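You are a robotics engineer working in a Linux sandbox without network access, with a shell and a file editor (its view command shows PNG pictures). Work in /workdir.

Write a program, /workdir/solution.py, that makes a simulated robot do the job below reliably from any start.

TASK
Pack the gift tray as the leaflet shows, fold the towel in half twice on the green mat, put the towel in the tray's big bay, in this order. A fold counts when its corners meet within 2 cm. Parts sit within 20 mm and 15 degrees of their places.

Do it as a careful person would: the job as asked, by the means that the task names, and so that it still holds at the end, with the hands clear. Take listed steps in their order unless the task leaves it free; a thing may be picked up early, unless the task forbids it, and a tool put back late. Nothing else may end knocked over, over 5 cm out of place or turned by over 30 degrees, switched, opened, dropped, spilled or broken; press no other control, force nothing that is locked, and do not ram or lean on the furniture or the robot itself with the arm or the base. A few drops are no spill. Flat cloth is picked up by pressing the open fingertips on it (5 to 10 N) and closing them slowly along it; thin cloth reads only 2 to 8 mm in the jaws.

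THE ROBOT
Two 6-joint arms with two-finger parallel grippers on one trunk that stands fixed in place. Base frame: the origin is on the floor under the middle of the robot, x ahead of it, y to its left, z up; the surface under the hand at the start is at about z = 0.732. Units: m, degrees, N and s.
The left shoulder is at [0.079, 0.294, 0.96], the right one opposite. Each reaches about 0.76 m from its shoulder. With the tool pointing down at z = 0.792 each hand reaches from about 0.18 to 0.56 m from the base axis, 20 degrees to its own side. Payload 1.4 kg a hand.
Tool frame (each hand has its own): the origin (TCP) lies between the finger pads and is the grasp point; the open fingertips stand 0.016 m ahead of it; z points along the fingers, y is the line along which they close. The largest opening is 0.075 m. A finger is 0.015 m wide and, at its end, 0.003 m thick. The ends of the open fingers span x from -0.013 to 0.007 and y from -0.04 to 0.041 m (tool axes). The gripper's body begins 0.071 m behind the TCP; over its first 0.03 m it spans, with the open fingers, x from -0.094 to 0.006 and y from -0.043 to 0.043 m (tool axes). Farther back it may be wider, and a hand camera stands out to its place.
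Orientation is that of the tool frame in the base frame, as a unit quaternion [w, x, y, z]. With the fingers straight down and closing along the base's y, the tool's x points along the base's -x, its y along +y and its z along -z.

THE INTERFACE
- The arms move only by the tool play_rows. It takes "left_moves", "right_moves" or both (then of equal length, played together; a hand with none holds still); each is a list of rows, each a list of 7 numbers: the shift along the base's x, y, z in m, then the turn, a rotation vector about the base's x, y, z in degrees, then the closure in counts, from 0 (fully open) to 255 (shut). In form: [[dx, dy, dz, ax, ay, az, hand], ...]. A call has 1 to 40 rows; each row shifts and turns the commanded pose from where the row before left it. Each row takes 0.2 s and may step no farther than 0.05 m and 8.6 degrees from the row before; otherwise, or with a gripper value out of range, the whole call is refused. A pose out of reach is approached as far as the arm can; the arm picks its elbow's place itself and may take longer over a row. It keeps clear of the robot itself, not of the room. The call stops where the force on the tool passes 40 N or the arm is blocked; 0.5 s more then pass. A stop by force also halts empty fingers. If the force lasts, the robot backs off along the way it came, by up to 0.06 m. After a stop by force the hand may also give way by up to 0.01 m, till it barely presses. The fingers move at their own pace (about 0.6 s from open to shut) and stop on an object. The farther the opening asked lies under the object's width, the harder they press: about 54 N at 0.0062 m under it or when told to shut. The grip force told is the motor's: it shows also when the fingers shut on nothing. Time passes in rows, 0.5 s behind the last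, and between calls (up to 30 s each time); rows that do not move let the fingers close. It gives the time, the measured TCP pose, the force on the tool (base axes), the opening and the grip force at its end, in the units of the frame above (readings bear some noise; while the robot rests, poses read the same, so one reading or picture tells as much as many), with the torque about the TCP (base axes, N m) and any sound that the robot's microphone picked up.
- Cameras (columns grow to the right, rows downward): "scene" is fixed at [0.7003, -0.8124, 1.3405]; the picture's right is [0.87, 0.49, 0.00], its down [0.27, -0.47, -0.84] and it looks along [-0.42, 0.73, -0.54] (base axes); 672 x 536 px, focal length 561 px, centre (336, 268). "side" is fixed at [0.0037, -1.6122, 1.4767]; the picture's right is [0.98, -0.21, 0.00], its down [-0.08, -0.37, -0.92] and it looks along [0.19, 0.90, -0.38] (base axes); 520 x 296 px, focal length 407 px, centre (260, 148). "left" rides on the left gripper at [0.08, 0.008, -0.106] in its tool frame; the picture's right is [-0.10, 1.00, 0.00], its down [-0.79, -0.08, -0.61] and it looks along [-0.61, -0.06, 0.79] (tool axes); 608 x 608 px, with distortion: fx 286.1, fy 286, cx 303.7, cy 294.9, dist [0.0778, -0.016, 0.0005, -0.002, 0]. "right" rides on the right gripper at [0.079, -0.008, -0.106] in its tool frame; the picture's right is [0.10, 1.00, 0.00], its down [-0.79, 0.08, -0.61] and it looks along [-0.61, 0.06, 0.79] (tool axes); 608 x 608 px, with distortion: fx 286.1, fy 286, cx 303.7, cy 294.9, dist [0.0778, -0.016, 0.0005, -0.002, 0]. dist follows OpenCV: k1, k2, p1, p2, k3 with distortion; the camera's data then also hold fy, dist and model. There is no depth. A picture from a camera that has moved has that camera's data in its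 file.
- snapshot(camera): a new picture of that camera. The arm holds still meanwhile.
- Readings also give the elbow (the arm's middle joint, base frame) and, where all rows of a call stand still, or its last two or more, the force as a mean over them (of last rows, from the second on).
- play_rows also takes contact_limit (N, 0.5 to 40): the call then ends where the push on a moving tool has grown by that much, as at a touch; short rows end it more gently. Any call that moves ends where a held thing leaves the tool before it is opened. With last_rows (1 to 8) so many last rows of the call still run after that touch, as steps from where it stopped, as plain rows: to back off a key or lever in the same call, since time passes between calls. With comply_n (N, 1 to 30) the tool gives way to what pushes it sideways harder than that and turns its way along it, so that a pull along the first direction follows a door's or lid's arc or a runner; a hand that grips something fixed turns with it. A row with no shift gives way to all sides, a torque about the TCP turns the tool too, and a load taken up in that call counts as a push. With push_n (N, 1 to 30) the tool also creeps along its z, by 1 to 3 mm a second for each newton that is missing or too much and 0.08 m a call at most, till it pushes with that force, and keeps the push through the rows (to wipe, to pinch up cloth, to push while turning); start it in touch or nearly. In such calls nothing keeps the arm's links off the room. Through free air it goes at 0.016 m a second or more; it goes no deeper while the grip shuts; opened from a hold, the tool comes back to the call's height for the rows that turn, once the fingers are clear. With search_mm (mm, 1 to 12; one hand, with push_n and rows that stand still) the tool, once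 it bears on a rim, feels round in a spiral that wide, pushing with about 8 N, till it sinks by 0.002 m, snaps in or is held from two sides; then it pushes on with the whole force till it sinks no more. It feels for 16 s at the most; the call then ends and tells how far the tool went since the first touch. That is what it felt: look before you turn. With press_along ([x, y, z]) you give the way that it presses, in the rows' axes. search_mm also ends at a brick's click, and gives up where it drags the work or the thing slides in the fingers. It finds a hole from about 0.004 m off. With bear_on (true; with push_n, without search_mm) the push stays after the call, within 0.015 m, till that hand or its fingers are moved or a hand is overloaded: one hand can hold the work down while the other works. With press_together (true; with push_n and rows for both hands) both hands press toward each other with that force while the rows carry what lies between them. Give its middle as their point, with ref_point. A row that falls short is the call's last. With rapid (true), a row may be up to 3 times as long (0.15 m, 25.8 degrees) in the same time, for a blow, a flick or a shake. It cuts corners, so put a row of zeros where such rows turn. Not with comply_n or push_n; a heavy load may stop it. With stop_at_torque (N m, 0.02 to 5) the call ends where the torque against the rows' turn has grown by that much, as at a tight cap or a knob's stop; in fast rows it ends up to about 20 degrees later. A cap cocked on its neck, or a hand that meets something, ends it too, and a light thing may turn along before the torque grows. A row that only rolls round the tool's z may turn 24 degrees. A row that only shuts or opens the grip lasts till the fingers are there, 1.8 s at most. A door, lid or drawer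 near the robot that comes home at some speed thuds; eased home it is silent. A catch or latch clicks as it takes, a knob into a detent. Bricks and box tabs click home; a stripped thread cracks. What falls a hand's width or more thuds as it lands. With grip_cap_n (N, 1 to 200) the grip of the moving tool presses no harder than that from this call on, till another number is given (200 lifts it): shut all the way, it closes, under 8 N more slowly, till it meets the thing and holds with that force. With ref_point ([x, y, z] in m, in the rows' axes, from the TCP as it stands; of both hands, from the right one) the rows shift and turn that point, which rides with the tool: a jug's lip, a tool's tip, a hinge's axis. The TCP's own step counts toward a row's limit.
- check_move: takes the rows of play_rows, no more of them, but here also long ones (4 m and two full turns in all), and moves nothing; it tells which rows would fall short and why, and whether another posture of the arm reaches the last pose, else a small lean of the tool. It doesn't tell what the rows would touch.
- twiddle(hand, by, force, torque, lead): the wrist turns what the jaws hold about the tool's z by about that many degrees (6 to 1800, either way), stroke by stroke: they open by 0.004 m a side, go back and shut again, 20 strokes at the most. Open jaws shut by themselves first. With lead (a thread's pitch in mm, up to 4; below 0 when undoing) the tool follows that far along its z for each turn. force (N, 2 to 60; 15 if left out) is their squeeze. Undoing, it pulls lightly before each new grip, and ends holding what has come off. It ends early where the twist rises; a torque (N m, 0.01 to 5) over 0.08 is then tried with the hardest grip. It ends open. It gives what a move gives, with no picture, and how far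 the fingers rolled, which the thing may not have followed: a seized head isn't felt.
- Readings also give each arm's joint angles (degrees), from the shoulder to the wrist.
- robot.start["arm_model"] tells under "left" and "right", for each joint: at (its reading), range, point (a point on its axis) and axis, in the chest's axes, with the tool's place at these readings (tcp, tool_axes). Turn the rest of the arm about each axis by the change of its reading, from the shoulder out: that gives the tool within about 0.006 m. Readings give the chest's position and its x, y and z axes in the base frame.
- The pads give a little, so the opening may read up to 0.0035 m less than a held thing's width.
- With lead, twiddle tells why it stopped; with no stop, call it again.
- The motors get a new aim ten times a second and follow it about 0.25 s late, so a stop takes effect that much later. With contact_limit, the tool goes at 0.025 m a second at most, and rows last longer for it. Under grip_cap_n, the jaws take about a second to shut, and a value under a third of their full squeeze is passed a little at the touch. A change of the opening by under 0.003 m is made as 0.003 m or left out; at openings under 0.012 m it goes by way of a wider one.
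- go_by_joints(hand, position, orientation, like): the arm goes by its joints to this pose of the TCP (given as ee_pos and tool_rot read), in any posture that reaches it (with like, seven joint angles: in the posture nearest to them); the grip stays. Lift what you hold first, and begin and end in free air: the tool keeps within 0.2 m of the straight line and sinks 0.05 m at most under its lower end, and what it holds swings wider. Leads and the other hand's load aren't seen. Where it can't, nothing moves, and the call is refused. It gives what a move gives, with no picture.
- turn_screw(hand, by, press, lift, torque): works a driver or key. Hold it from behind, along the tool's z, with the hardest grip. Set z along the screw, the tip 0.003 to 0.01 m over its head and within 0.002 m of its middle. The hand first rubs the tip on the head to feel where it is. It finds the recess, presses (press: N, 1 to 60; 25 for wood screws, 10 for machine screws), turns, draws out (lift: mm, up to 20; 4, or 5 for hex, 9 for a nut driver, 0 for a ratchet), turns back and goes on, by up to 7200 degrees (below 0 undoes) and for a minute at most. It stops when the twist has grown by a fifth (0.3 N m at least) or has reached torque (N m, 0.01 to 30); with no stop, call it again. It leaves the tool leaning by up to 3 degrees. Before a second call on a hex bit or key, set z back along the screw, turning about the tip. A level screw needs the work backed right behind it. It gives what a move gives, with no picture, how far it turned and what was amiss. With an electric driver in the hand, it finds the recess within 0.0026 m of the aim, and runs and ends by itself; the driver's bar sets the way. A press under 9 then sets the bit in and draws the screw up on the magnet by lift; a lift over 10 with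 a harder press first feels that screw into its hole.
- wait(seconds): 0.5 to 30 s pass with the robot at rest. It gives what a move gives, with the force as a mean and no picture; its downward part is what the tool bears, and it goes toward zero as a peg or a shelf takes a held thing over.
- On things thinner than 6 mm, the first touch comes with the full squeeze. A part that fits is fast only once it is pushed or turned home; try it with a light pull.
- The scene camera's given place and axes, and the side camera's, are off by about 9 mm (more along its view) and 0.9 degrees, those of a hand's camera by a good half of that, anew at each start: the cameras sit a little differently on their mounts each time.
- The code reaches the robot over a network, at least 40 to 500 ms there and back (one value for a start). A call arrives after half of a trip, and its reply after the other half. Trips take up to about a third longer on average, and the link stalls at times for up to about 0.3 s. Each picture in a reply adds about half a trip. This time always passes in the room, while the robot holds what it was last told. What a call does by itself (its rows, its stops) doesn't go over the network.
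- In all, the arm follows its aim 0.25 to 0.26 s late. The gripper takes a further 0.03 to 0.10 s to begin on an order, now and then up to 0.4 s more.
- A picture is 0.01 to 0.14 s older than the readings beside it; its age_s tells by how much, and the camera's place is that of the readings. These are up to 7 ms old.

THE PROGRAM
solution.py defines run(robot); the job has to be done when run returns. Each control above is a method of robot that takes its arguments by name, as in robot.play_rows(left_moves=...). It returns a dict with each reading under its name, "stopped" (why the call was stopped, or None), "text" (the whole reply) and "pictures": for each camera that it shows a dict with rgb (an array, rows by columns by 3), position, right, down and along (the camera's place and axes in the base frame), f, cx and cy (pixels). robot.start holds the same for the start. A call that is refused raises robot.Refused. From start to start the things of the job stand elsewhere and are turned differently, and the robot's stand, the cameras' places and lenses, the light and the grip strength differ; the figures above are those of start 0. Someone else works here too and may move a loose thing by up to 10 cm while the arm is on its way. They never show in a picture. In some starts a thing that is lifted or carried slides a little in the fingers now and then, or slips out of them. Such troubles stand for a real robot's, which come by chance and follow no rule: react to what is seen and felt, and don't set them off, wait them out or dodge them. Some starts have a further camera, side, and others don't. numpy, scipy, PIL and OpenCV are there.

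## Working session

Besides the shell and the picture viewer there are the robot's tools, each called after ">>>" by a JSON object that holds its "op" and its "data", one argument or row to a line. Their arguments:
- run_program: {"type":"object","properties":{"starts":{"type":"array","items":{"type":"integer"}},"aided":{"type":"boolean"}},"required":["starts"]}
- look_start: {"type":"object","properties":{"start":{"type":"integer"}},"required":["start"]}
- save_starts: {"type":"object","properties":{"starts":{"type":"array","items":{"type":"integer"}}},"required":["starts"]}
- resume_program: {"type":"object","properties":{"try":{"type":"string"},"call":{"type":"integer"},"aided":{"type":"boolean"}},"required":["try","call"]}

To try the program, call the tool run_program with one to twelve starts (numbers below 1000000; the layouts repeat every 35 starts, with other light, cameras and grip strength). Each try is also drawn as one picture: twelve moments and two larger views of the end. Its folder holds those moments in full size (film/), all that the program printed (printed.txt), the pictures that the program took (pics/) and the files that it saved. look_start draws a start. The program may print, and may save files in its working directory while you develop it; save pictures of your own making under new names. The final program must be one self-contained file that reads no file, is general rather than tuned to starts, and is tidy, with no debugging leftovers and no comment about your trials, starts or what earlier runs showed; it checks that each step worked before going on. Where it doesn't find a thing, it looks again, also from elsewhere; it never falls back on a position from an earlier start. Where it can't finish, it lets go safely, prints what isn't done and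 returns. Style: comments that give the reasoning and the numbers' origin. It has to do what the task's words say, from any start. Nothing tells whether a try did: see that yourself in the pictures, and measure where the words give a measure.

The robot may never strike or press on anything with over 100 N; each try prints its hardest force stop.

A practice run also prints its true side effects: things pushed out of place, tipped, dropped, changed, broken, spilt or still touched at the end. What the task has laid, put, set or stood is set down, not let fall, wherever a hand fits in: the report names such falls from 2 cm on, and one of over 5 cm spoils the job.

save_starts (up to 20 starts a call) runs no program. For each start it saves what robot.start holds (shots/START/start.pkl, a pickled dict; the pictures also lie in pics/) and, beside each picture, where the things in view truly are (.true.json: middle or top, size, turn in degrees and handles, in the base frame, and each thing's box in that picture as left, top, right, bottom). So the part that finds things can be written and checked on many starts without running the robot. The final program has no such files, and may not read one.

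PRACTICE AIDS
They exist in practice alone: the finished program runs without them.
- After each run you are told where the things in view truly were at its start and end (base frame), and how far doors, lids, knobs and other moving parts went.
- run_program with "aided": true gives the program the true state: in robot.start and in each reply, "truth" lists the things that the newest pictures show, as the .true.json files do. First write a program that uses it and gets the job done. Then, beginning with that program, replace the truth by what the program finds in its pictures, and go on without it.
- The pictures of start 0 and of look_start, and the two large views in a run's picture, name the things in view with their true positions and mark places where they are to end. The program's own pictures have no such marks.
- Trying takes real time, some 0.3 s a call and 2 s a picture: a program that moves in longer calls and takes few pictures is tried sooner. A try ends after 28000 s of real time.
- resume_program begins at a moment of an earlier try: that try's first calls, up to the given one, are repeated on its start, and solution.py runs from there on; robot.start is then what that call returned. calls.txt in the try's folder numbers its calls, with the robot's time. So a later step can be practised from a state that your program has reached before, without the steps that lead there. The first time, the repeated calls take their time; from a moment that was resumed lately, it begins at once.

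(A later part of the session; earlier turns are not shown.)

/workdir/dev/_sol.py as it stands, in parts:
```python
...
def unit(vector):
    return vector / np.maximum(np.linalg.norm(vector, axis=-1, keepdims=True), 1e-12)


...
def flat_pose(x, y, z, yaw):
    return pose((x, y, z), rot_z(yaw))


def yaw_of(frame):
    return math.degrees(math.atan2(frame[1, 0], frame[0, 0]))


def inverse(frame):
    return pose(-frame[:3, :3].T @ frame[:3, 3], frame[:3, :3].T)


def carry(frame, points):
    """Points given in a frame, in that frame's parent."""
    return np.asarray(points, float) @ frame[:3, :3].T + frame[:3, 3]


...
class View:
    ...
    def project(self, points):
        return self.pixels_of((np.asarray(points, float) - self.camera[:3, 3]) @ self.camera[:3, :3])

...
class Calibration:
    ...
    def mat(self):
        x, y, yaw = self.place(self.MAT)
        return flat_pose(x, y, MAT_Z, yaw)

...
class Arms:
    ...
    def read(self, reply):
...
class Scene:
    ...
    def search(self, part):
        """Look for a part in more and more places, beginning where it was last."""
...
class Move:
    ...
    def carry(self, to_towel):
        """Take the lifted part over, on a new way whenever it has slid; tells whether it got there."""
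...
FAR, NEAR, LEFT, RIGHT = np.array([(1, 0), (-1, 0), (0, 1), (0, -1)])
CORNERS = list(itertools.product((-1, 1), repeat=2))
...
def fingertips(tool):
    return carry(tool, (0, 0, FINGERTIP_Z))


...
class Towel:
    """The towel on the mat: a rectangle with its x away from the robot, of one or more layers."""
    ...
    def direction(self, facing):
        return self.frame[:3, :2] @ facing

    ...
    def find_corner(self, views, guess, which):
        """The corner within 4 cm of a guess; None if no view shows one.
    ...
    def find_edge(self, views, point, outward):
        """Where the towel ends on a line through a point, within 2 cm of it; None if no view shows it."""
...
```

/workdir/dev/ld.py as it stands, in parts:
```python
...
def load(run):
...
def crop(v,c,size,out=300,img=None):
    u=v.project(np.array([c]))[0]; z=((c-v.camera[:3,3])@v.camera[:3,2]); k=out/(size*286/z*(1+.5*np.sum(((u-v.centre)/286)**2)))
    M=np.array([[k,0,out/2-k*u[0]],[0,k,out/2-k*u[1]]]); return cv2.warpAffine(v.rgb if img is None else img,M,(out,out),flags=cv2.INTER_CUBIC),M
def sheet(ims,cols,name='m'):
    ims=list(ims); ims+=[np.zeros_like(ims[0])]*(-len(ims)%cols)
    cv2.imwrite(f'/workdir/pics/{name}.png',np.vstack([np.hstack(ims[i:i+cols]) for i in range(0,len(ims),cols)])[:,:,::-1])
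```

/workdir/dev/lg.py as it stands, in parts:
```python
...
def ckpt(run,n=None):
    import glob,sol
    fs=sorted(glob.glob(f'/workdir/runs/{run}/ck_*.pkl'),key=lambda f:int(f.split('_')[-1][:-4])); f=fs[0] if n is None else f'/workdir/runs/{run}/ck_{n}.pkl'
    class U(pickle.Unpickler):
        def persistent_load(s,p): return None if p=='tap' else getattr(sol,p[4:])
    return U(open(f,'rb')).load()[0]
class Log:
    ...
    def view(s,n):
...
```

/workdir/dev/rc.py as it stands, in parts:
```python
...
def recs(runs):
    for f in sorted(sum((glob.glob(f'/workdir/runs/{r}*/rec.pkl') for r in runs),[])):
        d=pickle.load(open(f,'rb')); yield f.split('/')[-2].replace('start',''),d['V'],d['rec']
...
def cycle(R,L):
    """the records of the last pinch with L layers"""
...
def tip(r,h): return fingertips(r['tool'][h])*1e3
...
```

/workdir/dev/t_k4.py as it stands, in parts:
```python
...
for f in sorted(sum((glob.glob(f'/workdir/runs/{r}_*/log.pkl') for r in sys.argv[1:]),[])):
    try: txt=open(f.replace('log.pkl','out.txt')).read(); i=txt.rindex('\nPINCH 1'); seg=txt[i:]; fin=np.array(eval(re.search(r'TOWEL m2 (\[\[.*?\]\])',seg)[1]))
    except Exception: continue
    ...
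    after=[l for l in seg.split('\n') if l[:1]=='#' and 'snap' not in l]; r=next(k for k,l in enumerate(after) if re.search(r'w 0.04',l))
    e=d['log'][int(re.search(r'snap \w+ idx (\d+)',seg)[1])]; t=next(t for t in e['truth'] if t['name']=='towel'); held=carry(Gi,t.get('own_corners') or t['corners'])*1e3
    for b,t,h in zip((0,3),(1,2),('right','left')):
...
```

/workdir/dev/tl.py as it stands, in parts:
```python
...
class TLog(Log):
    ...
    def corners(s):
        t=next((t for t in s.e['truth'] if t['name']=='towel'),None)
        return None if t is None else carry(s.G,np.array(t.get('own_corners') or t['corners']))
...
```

```bash
cd /workdir/dev; cat > t_k5.py <<'EOF'
from lg import *
import re,glob,sys
ims=[]
for f in sorted(sum((glob.glob(f'/workdir/runs/{r}*/log.pkl') for r in sys.argv[1:]),[])):
    run=f.split('/')[-2]; txt=open(f.replace('log.pkl','out.txt')).read()
    if '\nPINCH 1' not in txt or 'TOWEL m2' not in txt: continue
    i=txt.rindex('\nPINCH 1'); seg=txt[i:]
    try: g=Log(run) if not run.startswith(('034','035')) else None
    except Exception as e: print(run,e); continue
    if g is None:
        g=Log.__new__(Log); g.d=pickle.load(open(f,'rb')); g.L=g.d['log']; T0=ckpt(run); g.sc=T0.scene; g.arms=g.sc.arms; g.byn={e['n']:k for k,e in enumerate(g.L)}
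    m=re.findall(r'MEASURED 1 \[(.*?)\] (\S+) (\[\[.*?\]\])',txt[:i])[-1]; o=[run]
    for n,h in re.findall(r'#(\d+) snap (\w+)',seg)[(2 if run.startswith('035') else 0):][:2]:
        v=g.view(int(n)); mat=g.arms.calibration.mat; T=Towel(g.sc); T.frame=mat@flat_pose(*np.array(m[0].split(),float)*1e-3,0,float(m[1])); T.corners={w:carry(mat,np.r_[c,0]*1e-3) for w,c in zip(CORNERS,eval(m[2]))}
        along=LEFT if h=='left' else RIGHT; w=tuple(along+NEAR); t=next(t for t in g.e['truth'] if t['name']=='towel'); true=carry(g.G,(t.get('own_corners') or t['corners'])[3 if h=='left' else 0])
        c=T.find_corner([v],T.corners[w],w); steep=-unit(T.corners[w]-v.camera[:3,3])[2]
        o+=[h[0],'%.2f'%steep,None if c is None else ((c-true)[:2]*1e3).round()]
        if c is None or np.abs(c-true)[:2].max()>.004:
            im=v.rgb.copy(); cv2.circle(im,tuple(v.project(true[None])[0].astype(int)),8,(255,0,0),1); cv2.putText(im,run+h[0],(5,20),0,.7,(255,255,0),2); ims.append(cv2.resize(im,(400,400),interpolation=cv2.INTER_AREA))
    print(*o); del g
if ims: sheet(ims[:16],4)
EOF
python3 t_k5.py 030 031 032 034 035
```

```text
030_start0 list index out of range
030_start11 list index out of range
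030_start12 list index out of range
030_start26 list index out of range
030_start3 list index out of range
030_start5 list index out of range
031_start14 r 0.85 [-2.  1.] l 0.84 [-2.  1.]
031_start15 r 0.82 [-1.  1.] l 0.86 [-1. -1.]
031_start16 r 0.88 [-2.  1.] l 0.89 [-1. -0.]
031_start17 r 0.88 [-1.  1.] l 0.89 [-1.  0.]
031_start19 r 0.79 [-1.  1.] l 0.81 [-0. -1.]
031_start20 r 0.85 [-1.  1.] l 0.83 [-1. -0.]
031_start23 r 0.80 [-1.  2.] l 0.81 [-1. -0.]
032_start10 r 0.89 [-2.  1.] l 0.89 [-1. -0.]
032_start21 r 0.81 [-2.  0.] l 0.81 [-1. -1.]
032_start22 r 0.86 [-1.  2.] l 0.88 [-0. -0.]
032_start25 r 0.82 [-2.  1.] l 0.82 [-1. -0.]
032_start27 r 0.85 [-2.  1.] l 0.89 [-1.  1.]
032_start28 r 0.83 [-2.  1.] l 0.84 [-2.  0.]
032_start29 r 0.82 [-2.  1.] l 0.87 [-1. -0.]
032_start30 r 0.83 [-2.  1.] l 0.86 [-0.  0.]
032_start32 r 0.82 [-1.  0.] l 0.87 [-1.  1.]
034_start31 r 0.82 [-1.  2.] l 0.85 [-1.  1.]
034_start36 r 0.90 [-2.  1.] l 0.87 [-1.  1.]
034_start38 r 0.82 [-1.  1.] l 0.74 [-2.  1.]
034_start40 r 0.81 [-2.  1.] l 0.88 [-1.  0.]
034_start43 r 0.81 [-1.  2.] l 0.69 None
034_start50 r 0.83 [-1.  2.] l 0.85 [-1. -0.]
034_start52 r 0.89 [-1.  1.] l 0.86 [-1. -0.]
034_start54 r 0.79 [-2.  1.] l 0.82 [-1.  0.]
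035_start35 r 0.82 [-2.  1.] l 0.75 [-1.  1.]
035_start38 r 0.84 [-1.  2.] l 0.81 [-1.  0.]
035_start45 r 0.90 [-2.  1.] l 0.88 [-1.  1.]
035_start50 r 0.84 [-1.  1.] l 0.86 [-1.  1.]
035_start51 r 0.88 [-1.  1.] l 0.88 [-2.  1.]
035_start56 r 0.80 [-1.  1.] l 0.81 [-1.  1.]
035_start58 r 0.78 [-1.  2.] l 0.82 [-1. -0.]
035_start60 r 0.83 [-1.  2.] l 0.82 [-1.  1.]
035_start64 r 0.84 [-1.  1.] l 0.86 [-1.  0.]
035_start67 r 0.83 [-1.  2.] l 0.88 [-1.  0.]
```

View /workdir/pics/m.png

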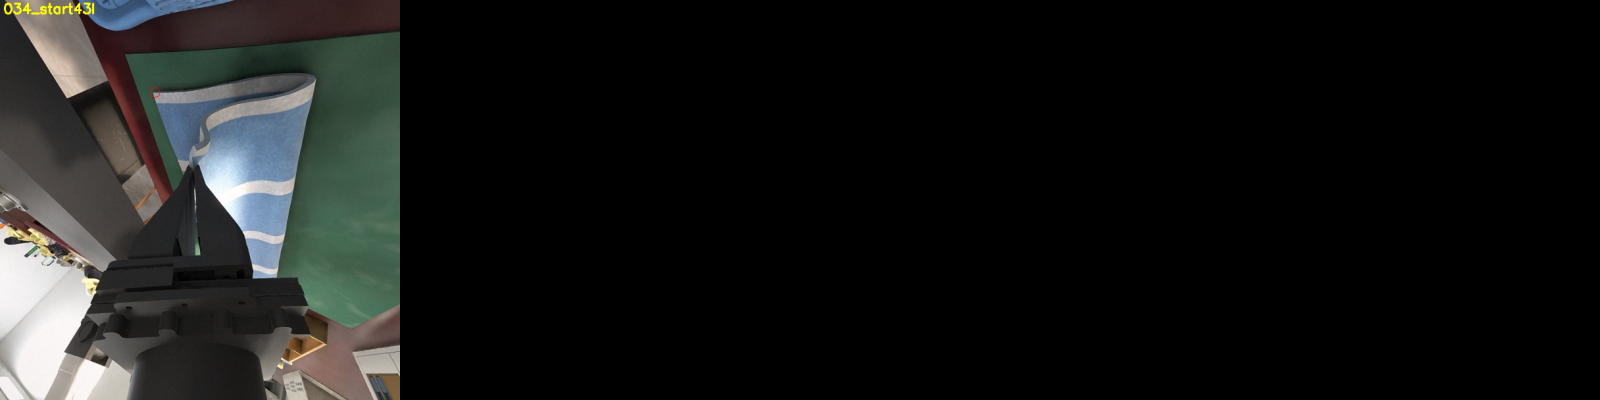

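```bash
cd /workdir/dev; cat > t_k6.py <<'EOF'
from rc import *
rows=[]
for n,V,R in recs(sys.argv[1:]):
    c=cycle(R,2)
    if not c: continue
    h='left'; ini,lan,fin=(c[k]['truth']*1e3 for k in('measured','landed','after')); P,A=tip(c['pressed'],h),tip(c['landed'],h); Q=fingertips(c['left']['planned'][h])*1e3
    s0=c['measured']['seen']; s1=c['landed']['seen']; f=lambda v:str(np.round(v).astype(int))
    print(n,'miss',f(A-Q),'F',f(c['landed']['F'][h]),'J3 %d'%c['landed']['J'][h][2],'| c1-c0',f((lan[1]-lan[0])[:2]),'seen0',f((s0[(-1,-1)]*1e3-ini[0])[:2]),'seen1',f((s1[(-1,-1)]*1e3-lan[0])[:2]),'| c2-c3',f((ini[2]-ini[3])[:2]),'seen',f((s0[(-1,1)]*1e3-ini[3])[:2]),'| opened',f(tip(c['opened'],h)-A),'c0 moved',f((fin[0]-lan[0])[:2]),'yaw %.0f'%yaw_of(c['measured']['frame']))
EOF
python3 t_k6.py 035; grep -A14 "^PINCH 2" ../runs/035_start60/out.txt | cut -c1-200
```

```text
035_35 miss [ 2 -4  6] F [-3  5  4] J3 64 | c1-c0 [ 5 -6] seen0 [ 2 -8] seen1 [0 5] | c2-c3 [  1 -13] seen [0 0] | opened [ 1 -2  1] c0 moved [-2  5] yaw 4
035_38 miss [1 2 0] F [ 1 -2  2] J3 67 | c1-c0 [ 5 -6] seen0 [ 1 -6] seen1 [ 2 -6] | c2-c3 [  2 -14] seen [1 0] | opened [ 0 -2  0] c0 moved [0 0] yaw 2
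035_45 miss [ 4 -3  4] F [0 3 3] J3 67 | c1-c0 [ 9 -6] seen0 [ 4 -7] seen1 [3 4] | c2-c3 [  3 -11] seen [1 0] | opened [ 2 -2  3] c0 moved [0 4] yaw 2
035_50 miss [ 3 -1  2] F [-3  5  3] J3 47 | c1-c0 [5 2] seen0 [1 0] seen1 [-3  8] | c2-c3 [-5 -4] seen [-8 -2] | opened [ 0 -5 -1] c0 moved [1 0] yaw 4
035_51 miss [ 2 -2  2] F [-1  2  3] J3 68 | c1-c0 [-6 -5] seen0 [-5 -6] seen1 [-4 -2] | c2-c3 [ -9 -11] seen [-10  -9] | opened [ 1 -3  2] c0 moved [1 0] yaw 2
035_56 miss [ 3 -1  4] F [-3  5  3] J3 44 | c1-c0 [ -5 -13] seen0 [ -7 -11] seen1 [-9  1] | c2-c3 [-22 -24] seen [-13 -15] | opened [ 0 -3 -1] c0 moved [-3  7] yaw 4
035_58 miss [2 2 0] F [3 0 2] J3 47 | c1-c0 [ 17 -12] seen0 [-1  3] seen1 [-2  6] | c2-c3 [  1 -18] seen [ 1 -1] | opened [-1 -4  0] c0 moved [0 0] yaw 2
035_60 miss [ 4 -1  3] F [ 3 -2  2] J3 39 | c1-c0 [3 0] seen0 [1 0] seen1 [-2  5] | c2-c3 [ 5 -3] seen [ 1 -1] | opened [-1 -2  0] c0 moved [-4  9] yaw 2
035_64 miss [2 2 1] F [1 0 3] J3 55 | c1-c0 [11 -5] seen0 [ 9 -8] seen1 [-1  5] | c2-c3 [ -2 -12] seen [ 0 -1] | opened [ 0 -5 -2] c0 moved [ 2 -1] yaw 2
035_67 miss [2 0 2] F [-4  9  3] J3 58 | c1-c0 [-3  2] seen0 [-4 -1] seen1 [-2  1] | c2-c3 [-3 -6] seen [-5 -2] | opened [ 0 -5  0] c0 moved [ 1 -1] yaw 2
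PINCH 2 [0.0075] {'left': np.float64(45.6)} corners [[-132.0, 180.5]]
#96 snap left idx 30 (2.9)
#97 t217.6 (550+31.5) 21  l [0.3657, -0.1562, 0.8285] [49 55 63 40 79 52] F [-1.5, 3.0, 0.0] w 0.0075 28.4  
#98 snap left idx 31 (3.3)
#99 t221.8 (585+29.3) 16  l [0.3719, -0.2298, 0.7691] [53 76 37 39 78 56] F [1.3, -0.7, 0.6] w 0.0075 28.9  
#100 t224.1 (614+19.8) 8  l [0.3715, -0.2303, 0.7668] [53 76 38 38 78 56] F [3.1, -2.9, 2.3] w 0.0075 28.4  
#101 t226.3 (634+21.7) 8  l [0.371, -0.2298, 0.7669] [53 75 39 37 78 56] F [3.2, -1.6, 2.0] w 0.0075 28.2  
#102 snap left idx 32 (3.9)
#103 t228.2 (660+23.3) 2  l [0.3707, -0.2313, 0.7683] [53 75 39 37 78 56] F [2.8, -1.4, 1.7] w 0.0155 0.1  
#104 t230.4 (683+20.8) 8  l [0.3707, -0.2309, 0.7698] [53 75 39 37 78 56] F [1.2, -1.1, -0.2] w 0.0155 0.1  
#105 t231.7 (704+10.0) 2  l [0.3698, -0.2329, 0.7723] [53 75 40 37 78 56] F [-4.5, 6.6, 1.4] w 0.0315 0.0  
#106 t234.2 (714+15.8) 9  l [0.3674, -0.2293, 0.7759] [53 74 39 39 78 56] F [0.2, 0.6, -0.2] w 0.0315 0.0  
#107 t235.5 (730+9.4) 2  l [0.3667, -0.2314, 0.7801] [53 74 38 39 78 56] F [-1.6, 0.5, -0.1] w 0.0575 0.0  
#108 t238.6 (739+11.3) 12  l [0.3638, -0.2239, 0.8196] [53 71 34 48 78 56] F [-0.4, 0.2, -0.7] w 0.0575 0.0  
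#109 t243.2 (751+5.3) 18  l [0.2931, 0.3079, 0.9753] [ -2  -4 109  70  89  -2] F [1.2, -1.3, 0.1] w 0.075 0.0  
```

```bash
cd /workdir/dev; cat > t_k7.py <<'EOF'
from lg import *
import re,glob,sys
ims=[]
for f in sorted(sum((glob.glob(f'/workdir/runs/{r}*/log.pkl') for r in sys.argv[1:]),[])):
    run=f.split('/')[-2]; txt=open(f.replace('log.pkl','out.txt')).read()
    if '\nPINCH 2' not in txt or 'TOWEL m4' not in txt: continue
    i=txt.rindex('\nPINCH 2'); seg=txt[i:]
    g=Log.__new__(Log); g.d=pickle.load(open(f,'rb')); g.L=g.d['log']; T0=ckpt(run); g.sc=getattr(T0,'scene',T0); g.arms=g.sc.arms; g.byn={e['n']:k for k,e in enumerate(g.L)}
    m=re.findall(r'MEASURED 2 \[(.*?)\] (\S+) (\[\[.*?\]\])',txt[:i])[-1]; ini=np.array(eval(re.findall(r'TOWEL m2 (\[\[.*?\]\])',txt[:i])[-1])); fin=np.array(eval(re.search(r'TOWEL m4 (\[\[.*?\]\])',seg)[1]))
    n=re.findall(r'#(\d+) snap (\w+)',seg)[(1 if run>='035' else 0)][0]
    v=g.view(int(n)); mat=g.arms.calibration.mat; T=Towel(g.sc); T.layers=2; T.frame=mat@flat_pose(*np.array(m[0].split(),float)*1e-3,0,float(m[1])); T.corners={w:carry(mat,np.r_[c,0]*1e-3) for w,c in zip(CORNERS,eval(m[2]))}
    w=(-1,-1); t=next(t for t in g.e['truth'] if t['name']=='towel'); true=carry(g.G,(t.get('own_corners') or t['corners'])); f=lambda v:None if v is None else str(np.round(v).astype(int))
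    c=T.find_corner([v],T.corners[w],w); L=carry(inverse(mat),true)*1e3; e=T.find_edge([v],true[0]+T.direction(.04*FAR+.003*RIGHT),RIGHT)
    print(run,'ray',unit(true[0]-v.camera[:3,3]).round(2),'c1-c0',f(L[1]-L[0]),'static',f((T.corners[w]-carry(mat,ini[0]*1e-3))[:2]*1e3),'seen',f(None if c is None else (c-true[0])[:2]*1e3),'edge',f(None if e is None else (e-true[0])@T.direction(LEFT)*1e3),'slid',f((L[0]-ini[0])[:2]),'then',f((fin[0]-L[0])[:2]))
    im,M=crop(v,true[0]+T.direction(.02*FAR),.12,320)
    for p,col in((true[0],(255,0,0)),(true[1],(255,255,0)),(c,(255,0,255))):
        if p is not None: cv2.circle(im,tuple((M@np.r_[v.project(p[None])[0],1]).astype(int)),3,col,-1)
    cv2.putText(im,run,(5,20),0,.6,(255,255,0),1); ims.append(im); del g
if ims: sheet(ims[-20:],5)
EOF
python3 t_k7.py 031 032 035
```

```text
031_start14 ray [ 0.23 -0.51 -0.82] c1-c0 [ 2 -3 10] static [ 1 -7] seen [ 1 -6] edge 0 slid [-4 19] then [ 3 -8]
031_start15 ray [ 0.24 -0.52 -0.82] c1-c0 [-2 -3  9] static [-3 -8] seen [ 0 -5] edge -1 slid [-9 19] then [ 0 -1]
031_start16 ray [ 0.24 -0.51 -0.83] c1-c0 [-8 -4  6] static [-9 -6] seen [-6 -5] edge 1 slid [-10  23] then [ 3 -6]
031_start17 ray [ 0.23 -0.51 -0.83] c1-c0 [ 0 -4  7] static [-1 -7] seen [ 1 -5] edge 1 slid [-8 20] then [ 3 -4]
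031_start19 ray [ 0.25 -0.51 -0.83] c1-c0 [ 5 -4 10] static [ 3 -6] seen [ 3 -6] edge -1 slid [-6 16] then [ 3 -3]
031_start20 ray [ 0.23 -0.61 -0.76] c1-c0 [ 1 -4  8] static [-1 -7] seen [ 1 -6] edge 0 slid [-5 19] then [  4 -10]
031_start23 ray [ 0.29 -0.45 -0.84] c1-c0 [ 0  2 11] static [-1 -3] seen [ 0 -1] edge 4 slid [-4  9] then [0 4]
032_start10 ray [ 0.23 -0.62 -0.75] c1-c0 [-9 -4  6] static [-10  -6] seen [-7 -5] edge 1 slid [-8 18] then [  5 -11]
032_start21 ray [ 0.18 -0.63 -0.75] c1-c0 [ 1  3 13] static [-2 -2] seen [ 1 -2] edge 6 slid [-4 10] then [ 4 -4]
032_start22 ray [ 0.27 -0.54 -0.8 ] c1-c0 [-9 -7  4] static [-10  -7] seen [-8 -8] edge -1 slid [-4 15] then [ 1 -3]
032_start25 ray [ 0.22 -0.64 -0.74] c1-c0 [ 3 -4  8] static [ 0 -6] seen None edge None slid [-6 16] then [ 0 -5]
032_start27 ray [ 0.25 -0.25 -0.94] c1-c0 [ 1 -5  9] static [ 0 -7] seen [ 0 -5] edge -1 slid [-7 17] then [-1  2]
032_start28 ray [ 0.29 -0.41 -0.86] c1-c0 [ 3 -5  8] static [ 1 -7] seen [ 1 -6] edge -1 slid [-9 22] then [2 3]
032_start29 ray [ 0.28 -0.44 -0.85] c1-c0 [ 1 -3  9] static [ 0 -7] seen [ 1 -5] edge -2 slid [-8 18] then [0 5]
032_start30 ray [ 0.27 -0.44 -0.86] c1-c0 [ 4 -2  8] static [ 2 -6] seen [ 0 -3] edge 2 slid [-3 15] then [ 2 -1]
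032_start32 ray [ 0.18 -0.55 -0.81] c1-c0 [ 2 -5  8] static [ 1 -8] seen [ 2 -7] edge -1 slid [-5 18] then [ 2 -4]
035_start35 ray [ 0.09 -0.64 -0.76] c1-c0 [ 4 -5  9] static [ 2 -8] seen [ 3 -8] edge None slid [0 4] then [ 1 -8]
035_start38 ray [ 0.16 -0.29 -0.94] c1-c0 [ 6 -5 11] static [ 1 -6] seen [ 2 -7] edge -1 slid [-2  6] then [0 0]
035_start45 ray [ 0.21 -0.68 -0.71] c1-c0 [ 9 -5  6] static [ 4 -7] seen None edge None slid [-3  3] then [  4 -10]
035_start50 ray [ 0.26 -0.57 -0.78] c1-c0 [6 2 9] static [1 0] seen [0 2] edge 2 slid [0 0] then [ 4 -9]
035_start51 ray [ 0.25 -0.57 -0.78] c1-c0 [-4 -5 10] static [-5 -6] seen [-3 -6] edge 2 slid [-1  4] then [ 2 -4]
035_start56 ray [ 0.31 -0.59 -0.74] c1-c0 [ -5 -11   1] static [ -7 -11] seen [-5 -6] edge None slid [0 0] then [ 0 -1]
035_start58 ray [ 0.22 -0.49 -0.84] c1-c0 [ 16 -12   5] static [-1  3] seen [-1  3] edge -7 slid [-3  4] then [ 1 -3]
035_start60 ray [ 0.22 -0.65 -0.73] c1-c0 [ 2  0 11] static [1 0] seen [ 0 -2] edge None slid [0 2] then [-2  1]
035_start64 ray [ 0.24 -0.51 -0.83] c1-c0 [11 -5  9] static [ 9 -8] seen [-2  5] edge -2 slid [0 2] then [ 2 -2]
035_start67 ray [ 0.27 -0.56 -0.78] c1-c0 [-3  1 10] static [-4 -1] seen [-1 -5] edge 0 slid [-1  2] then [ 2 -7]
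```

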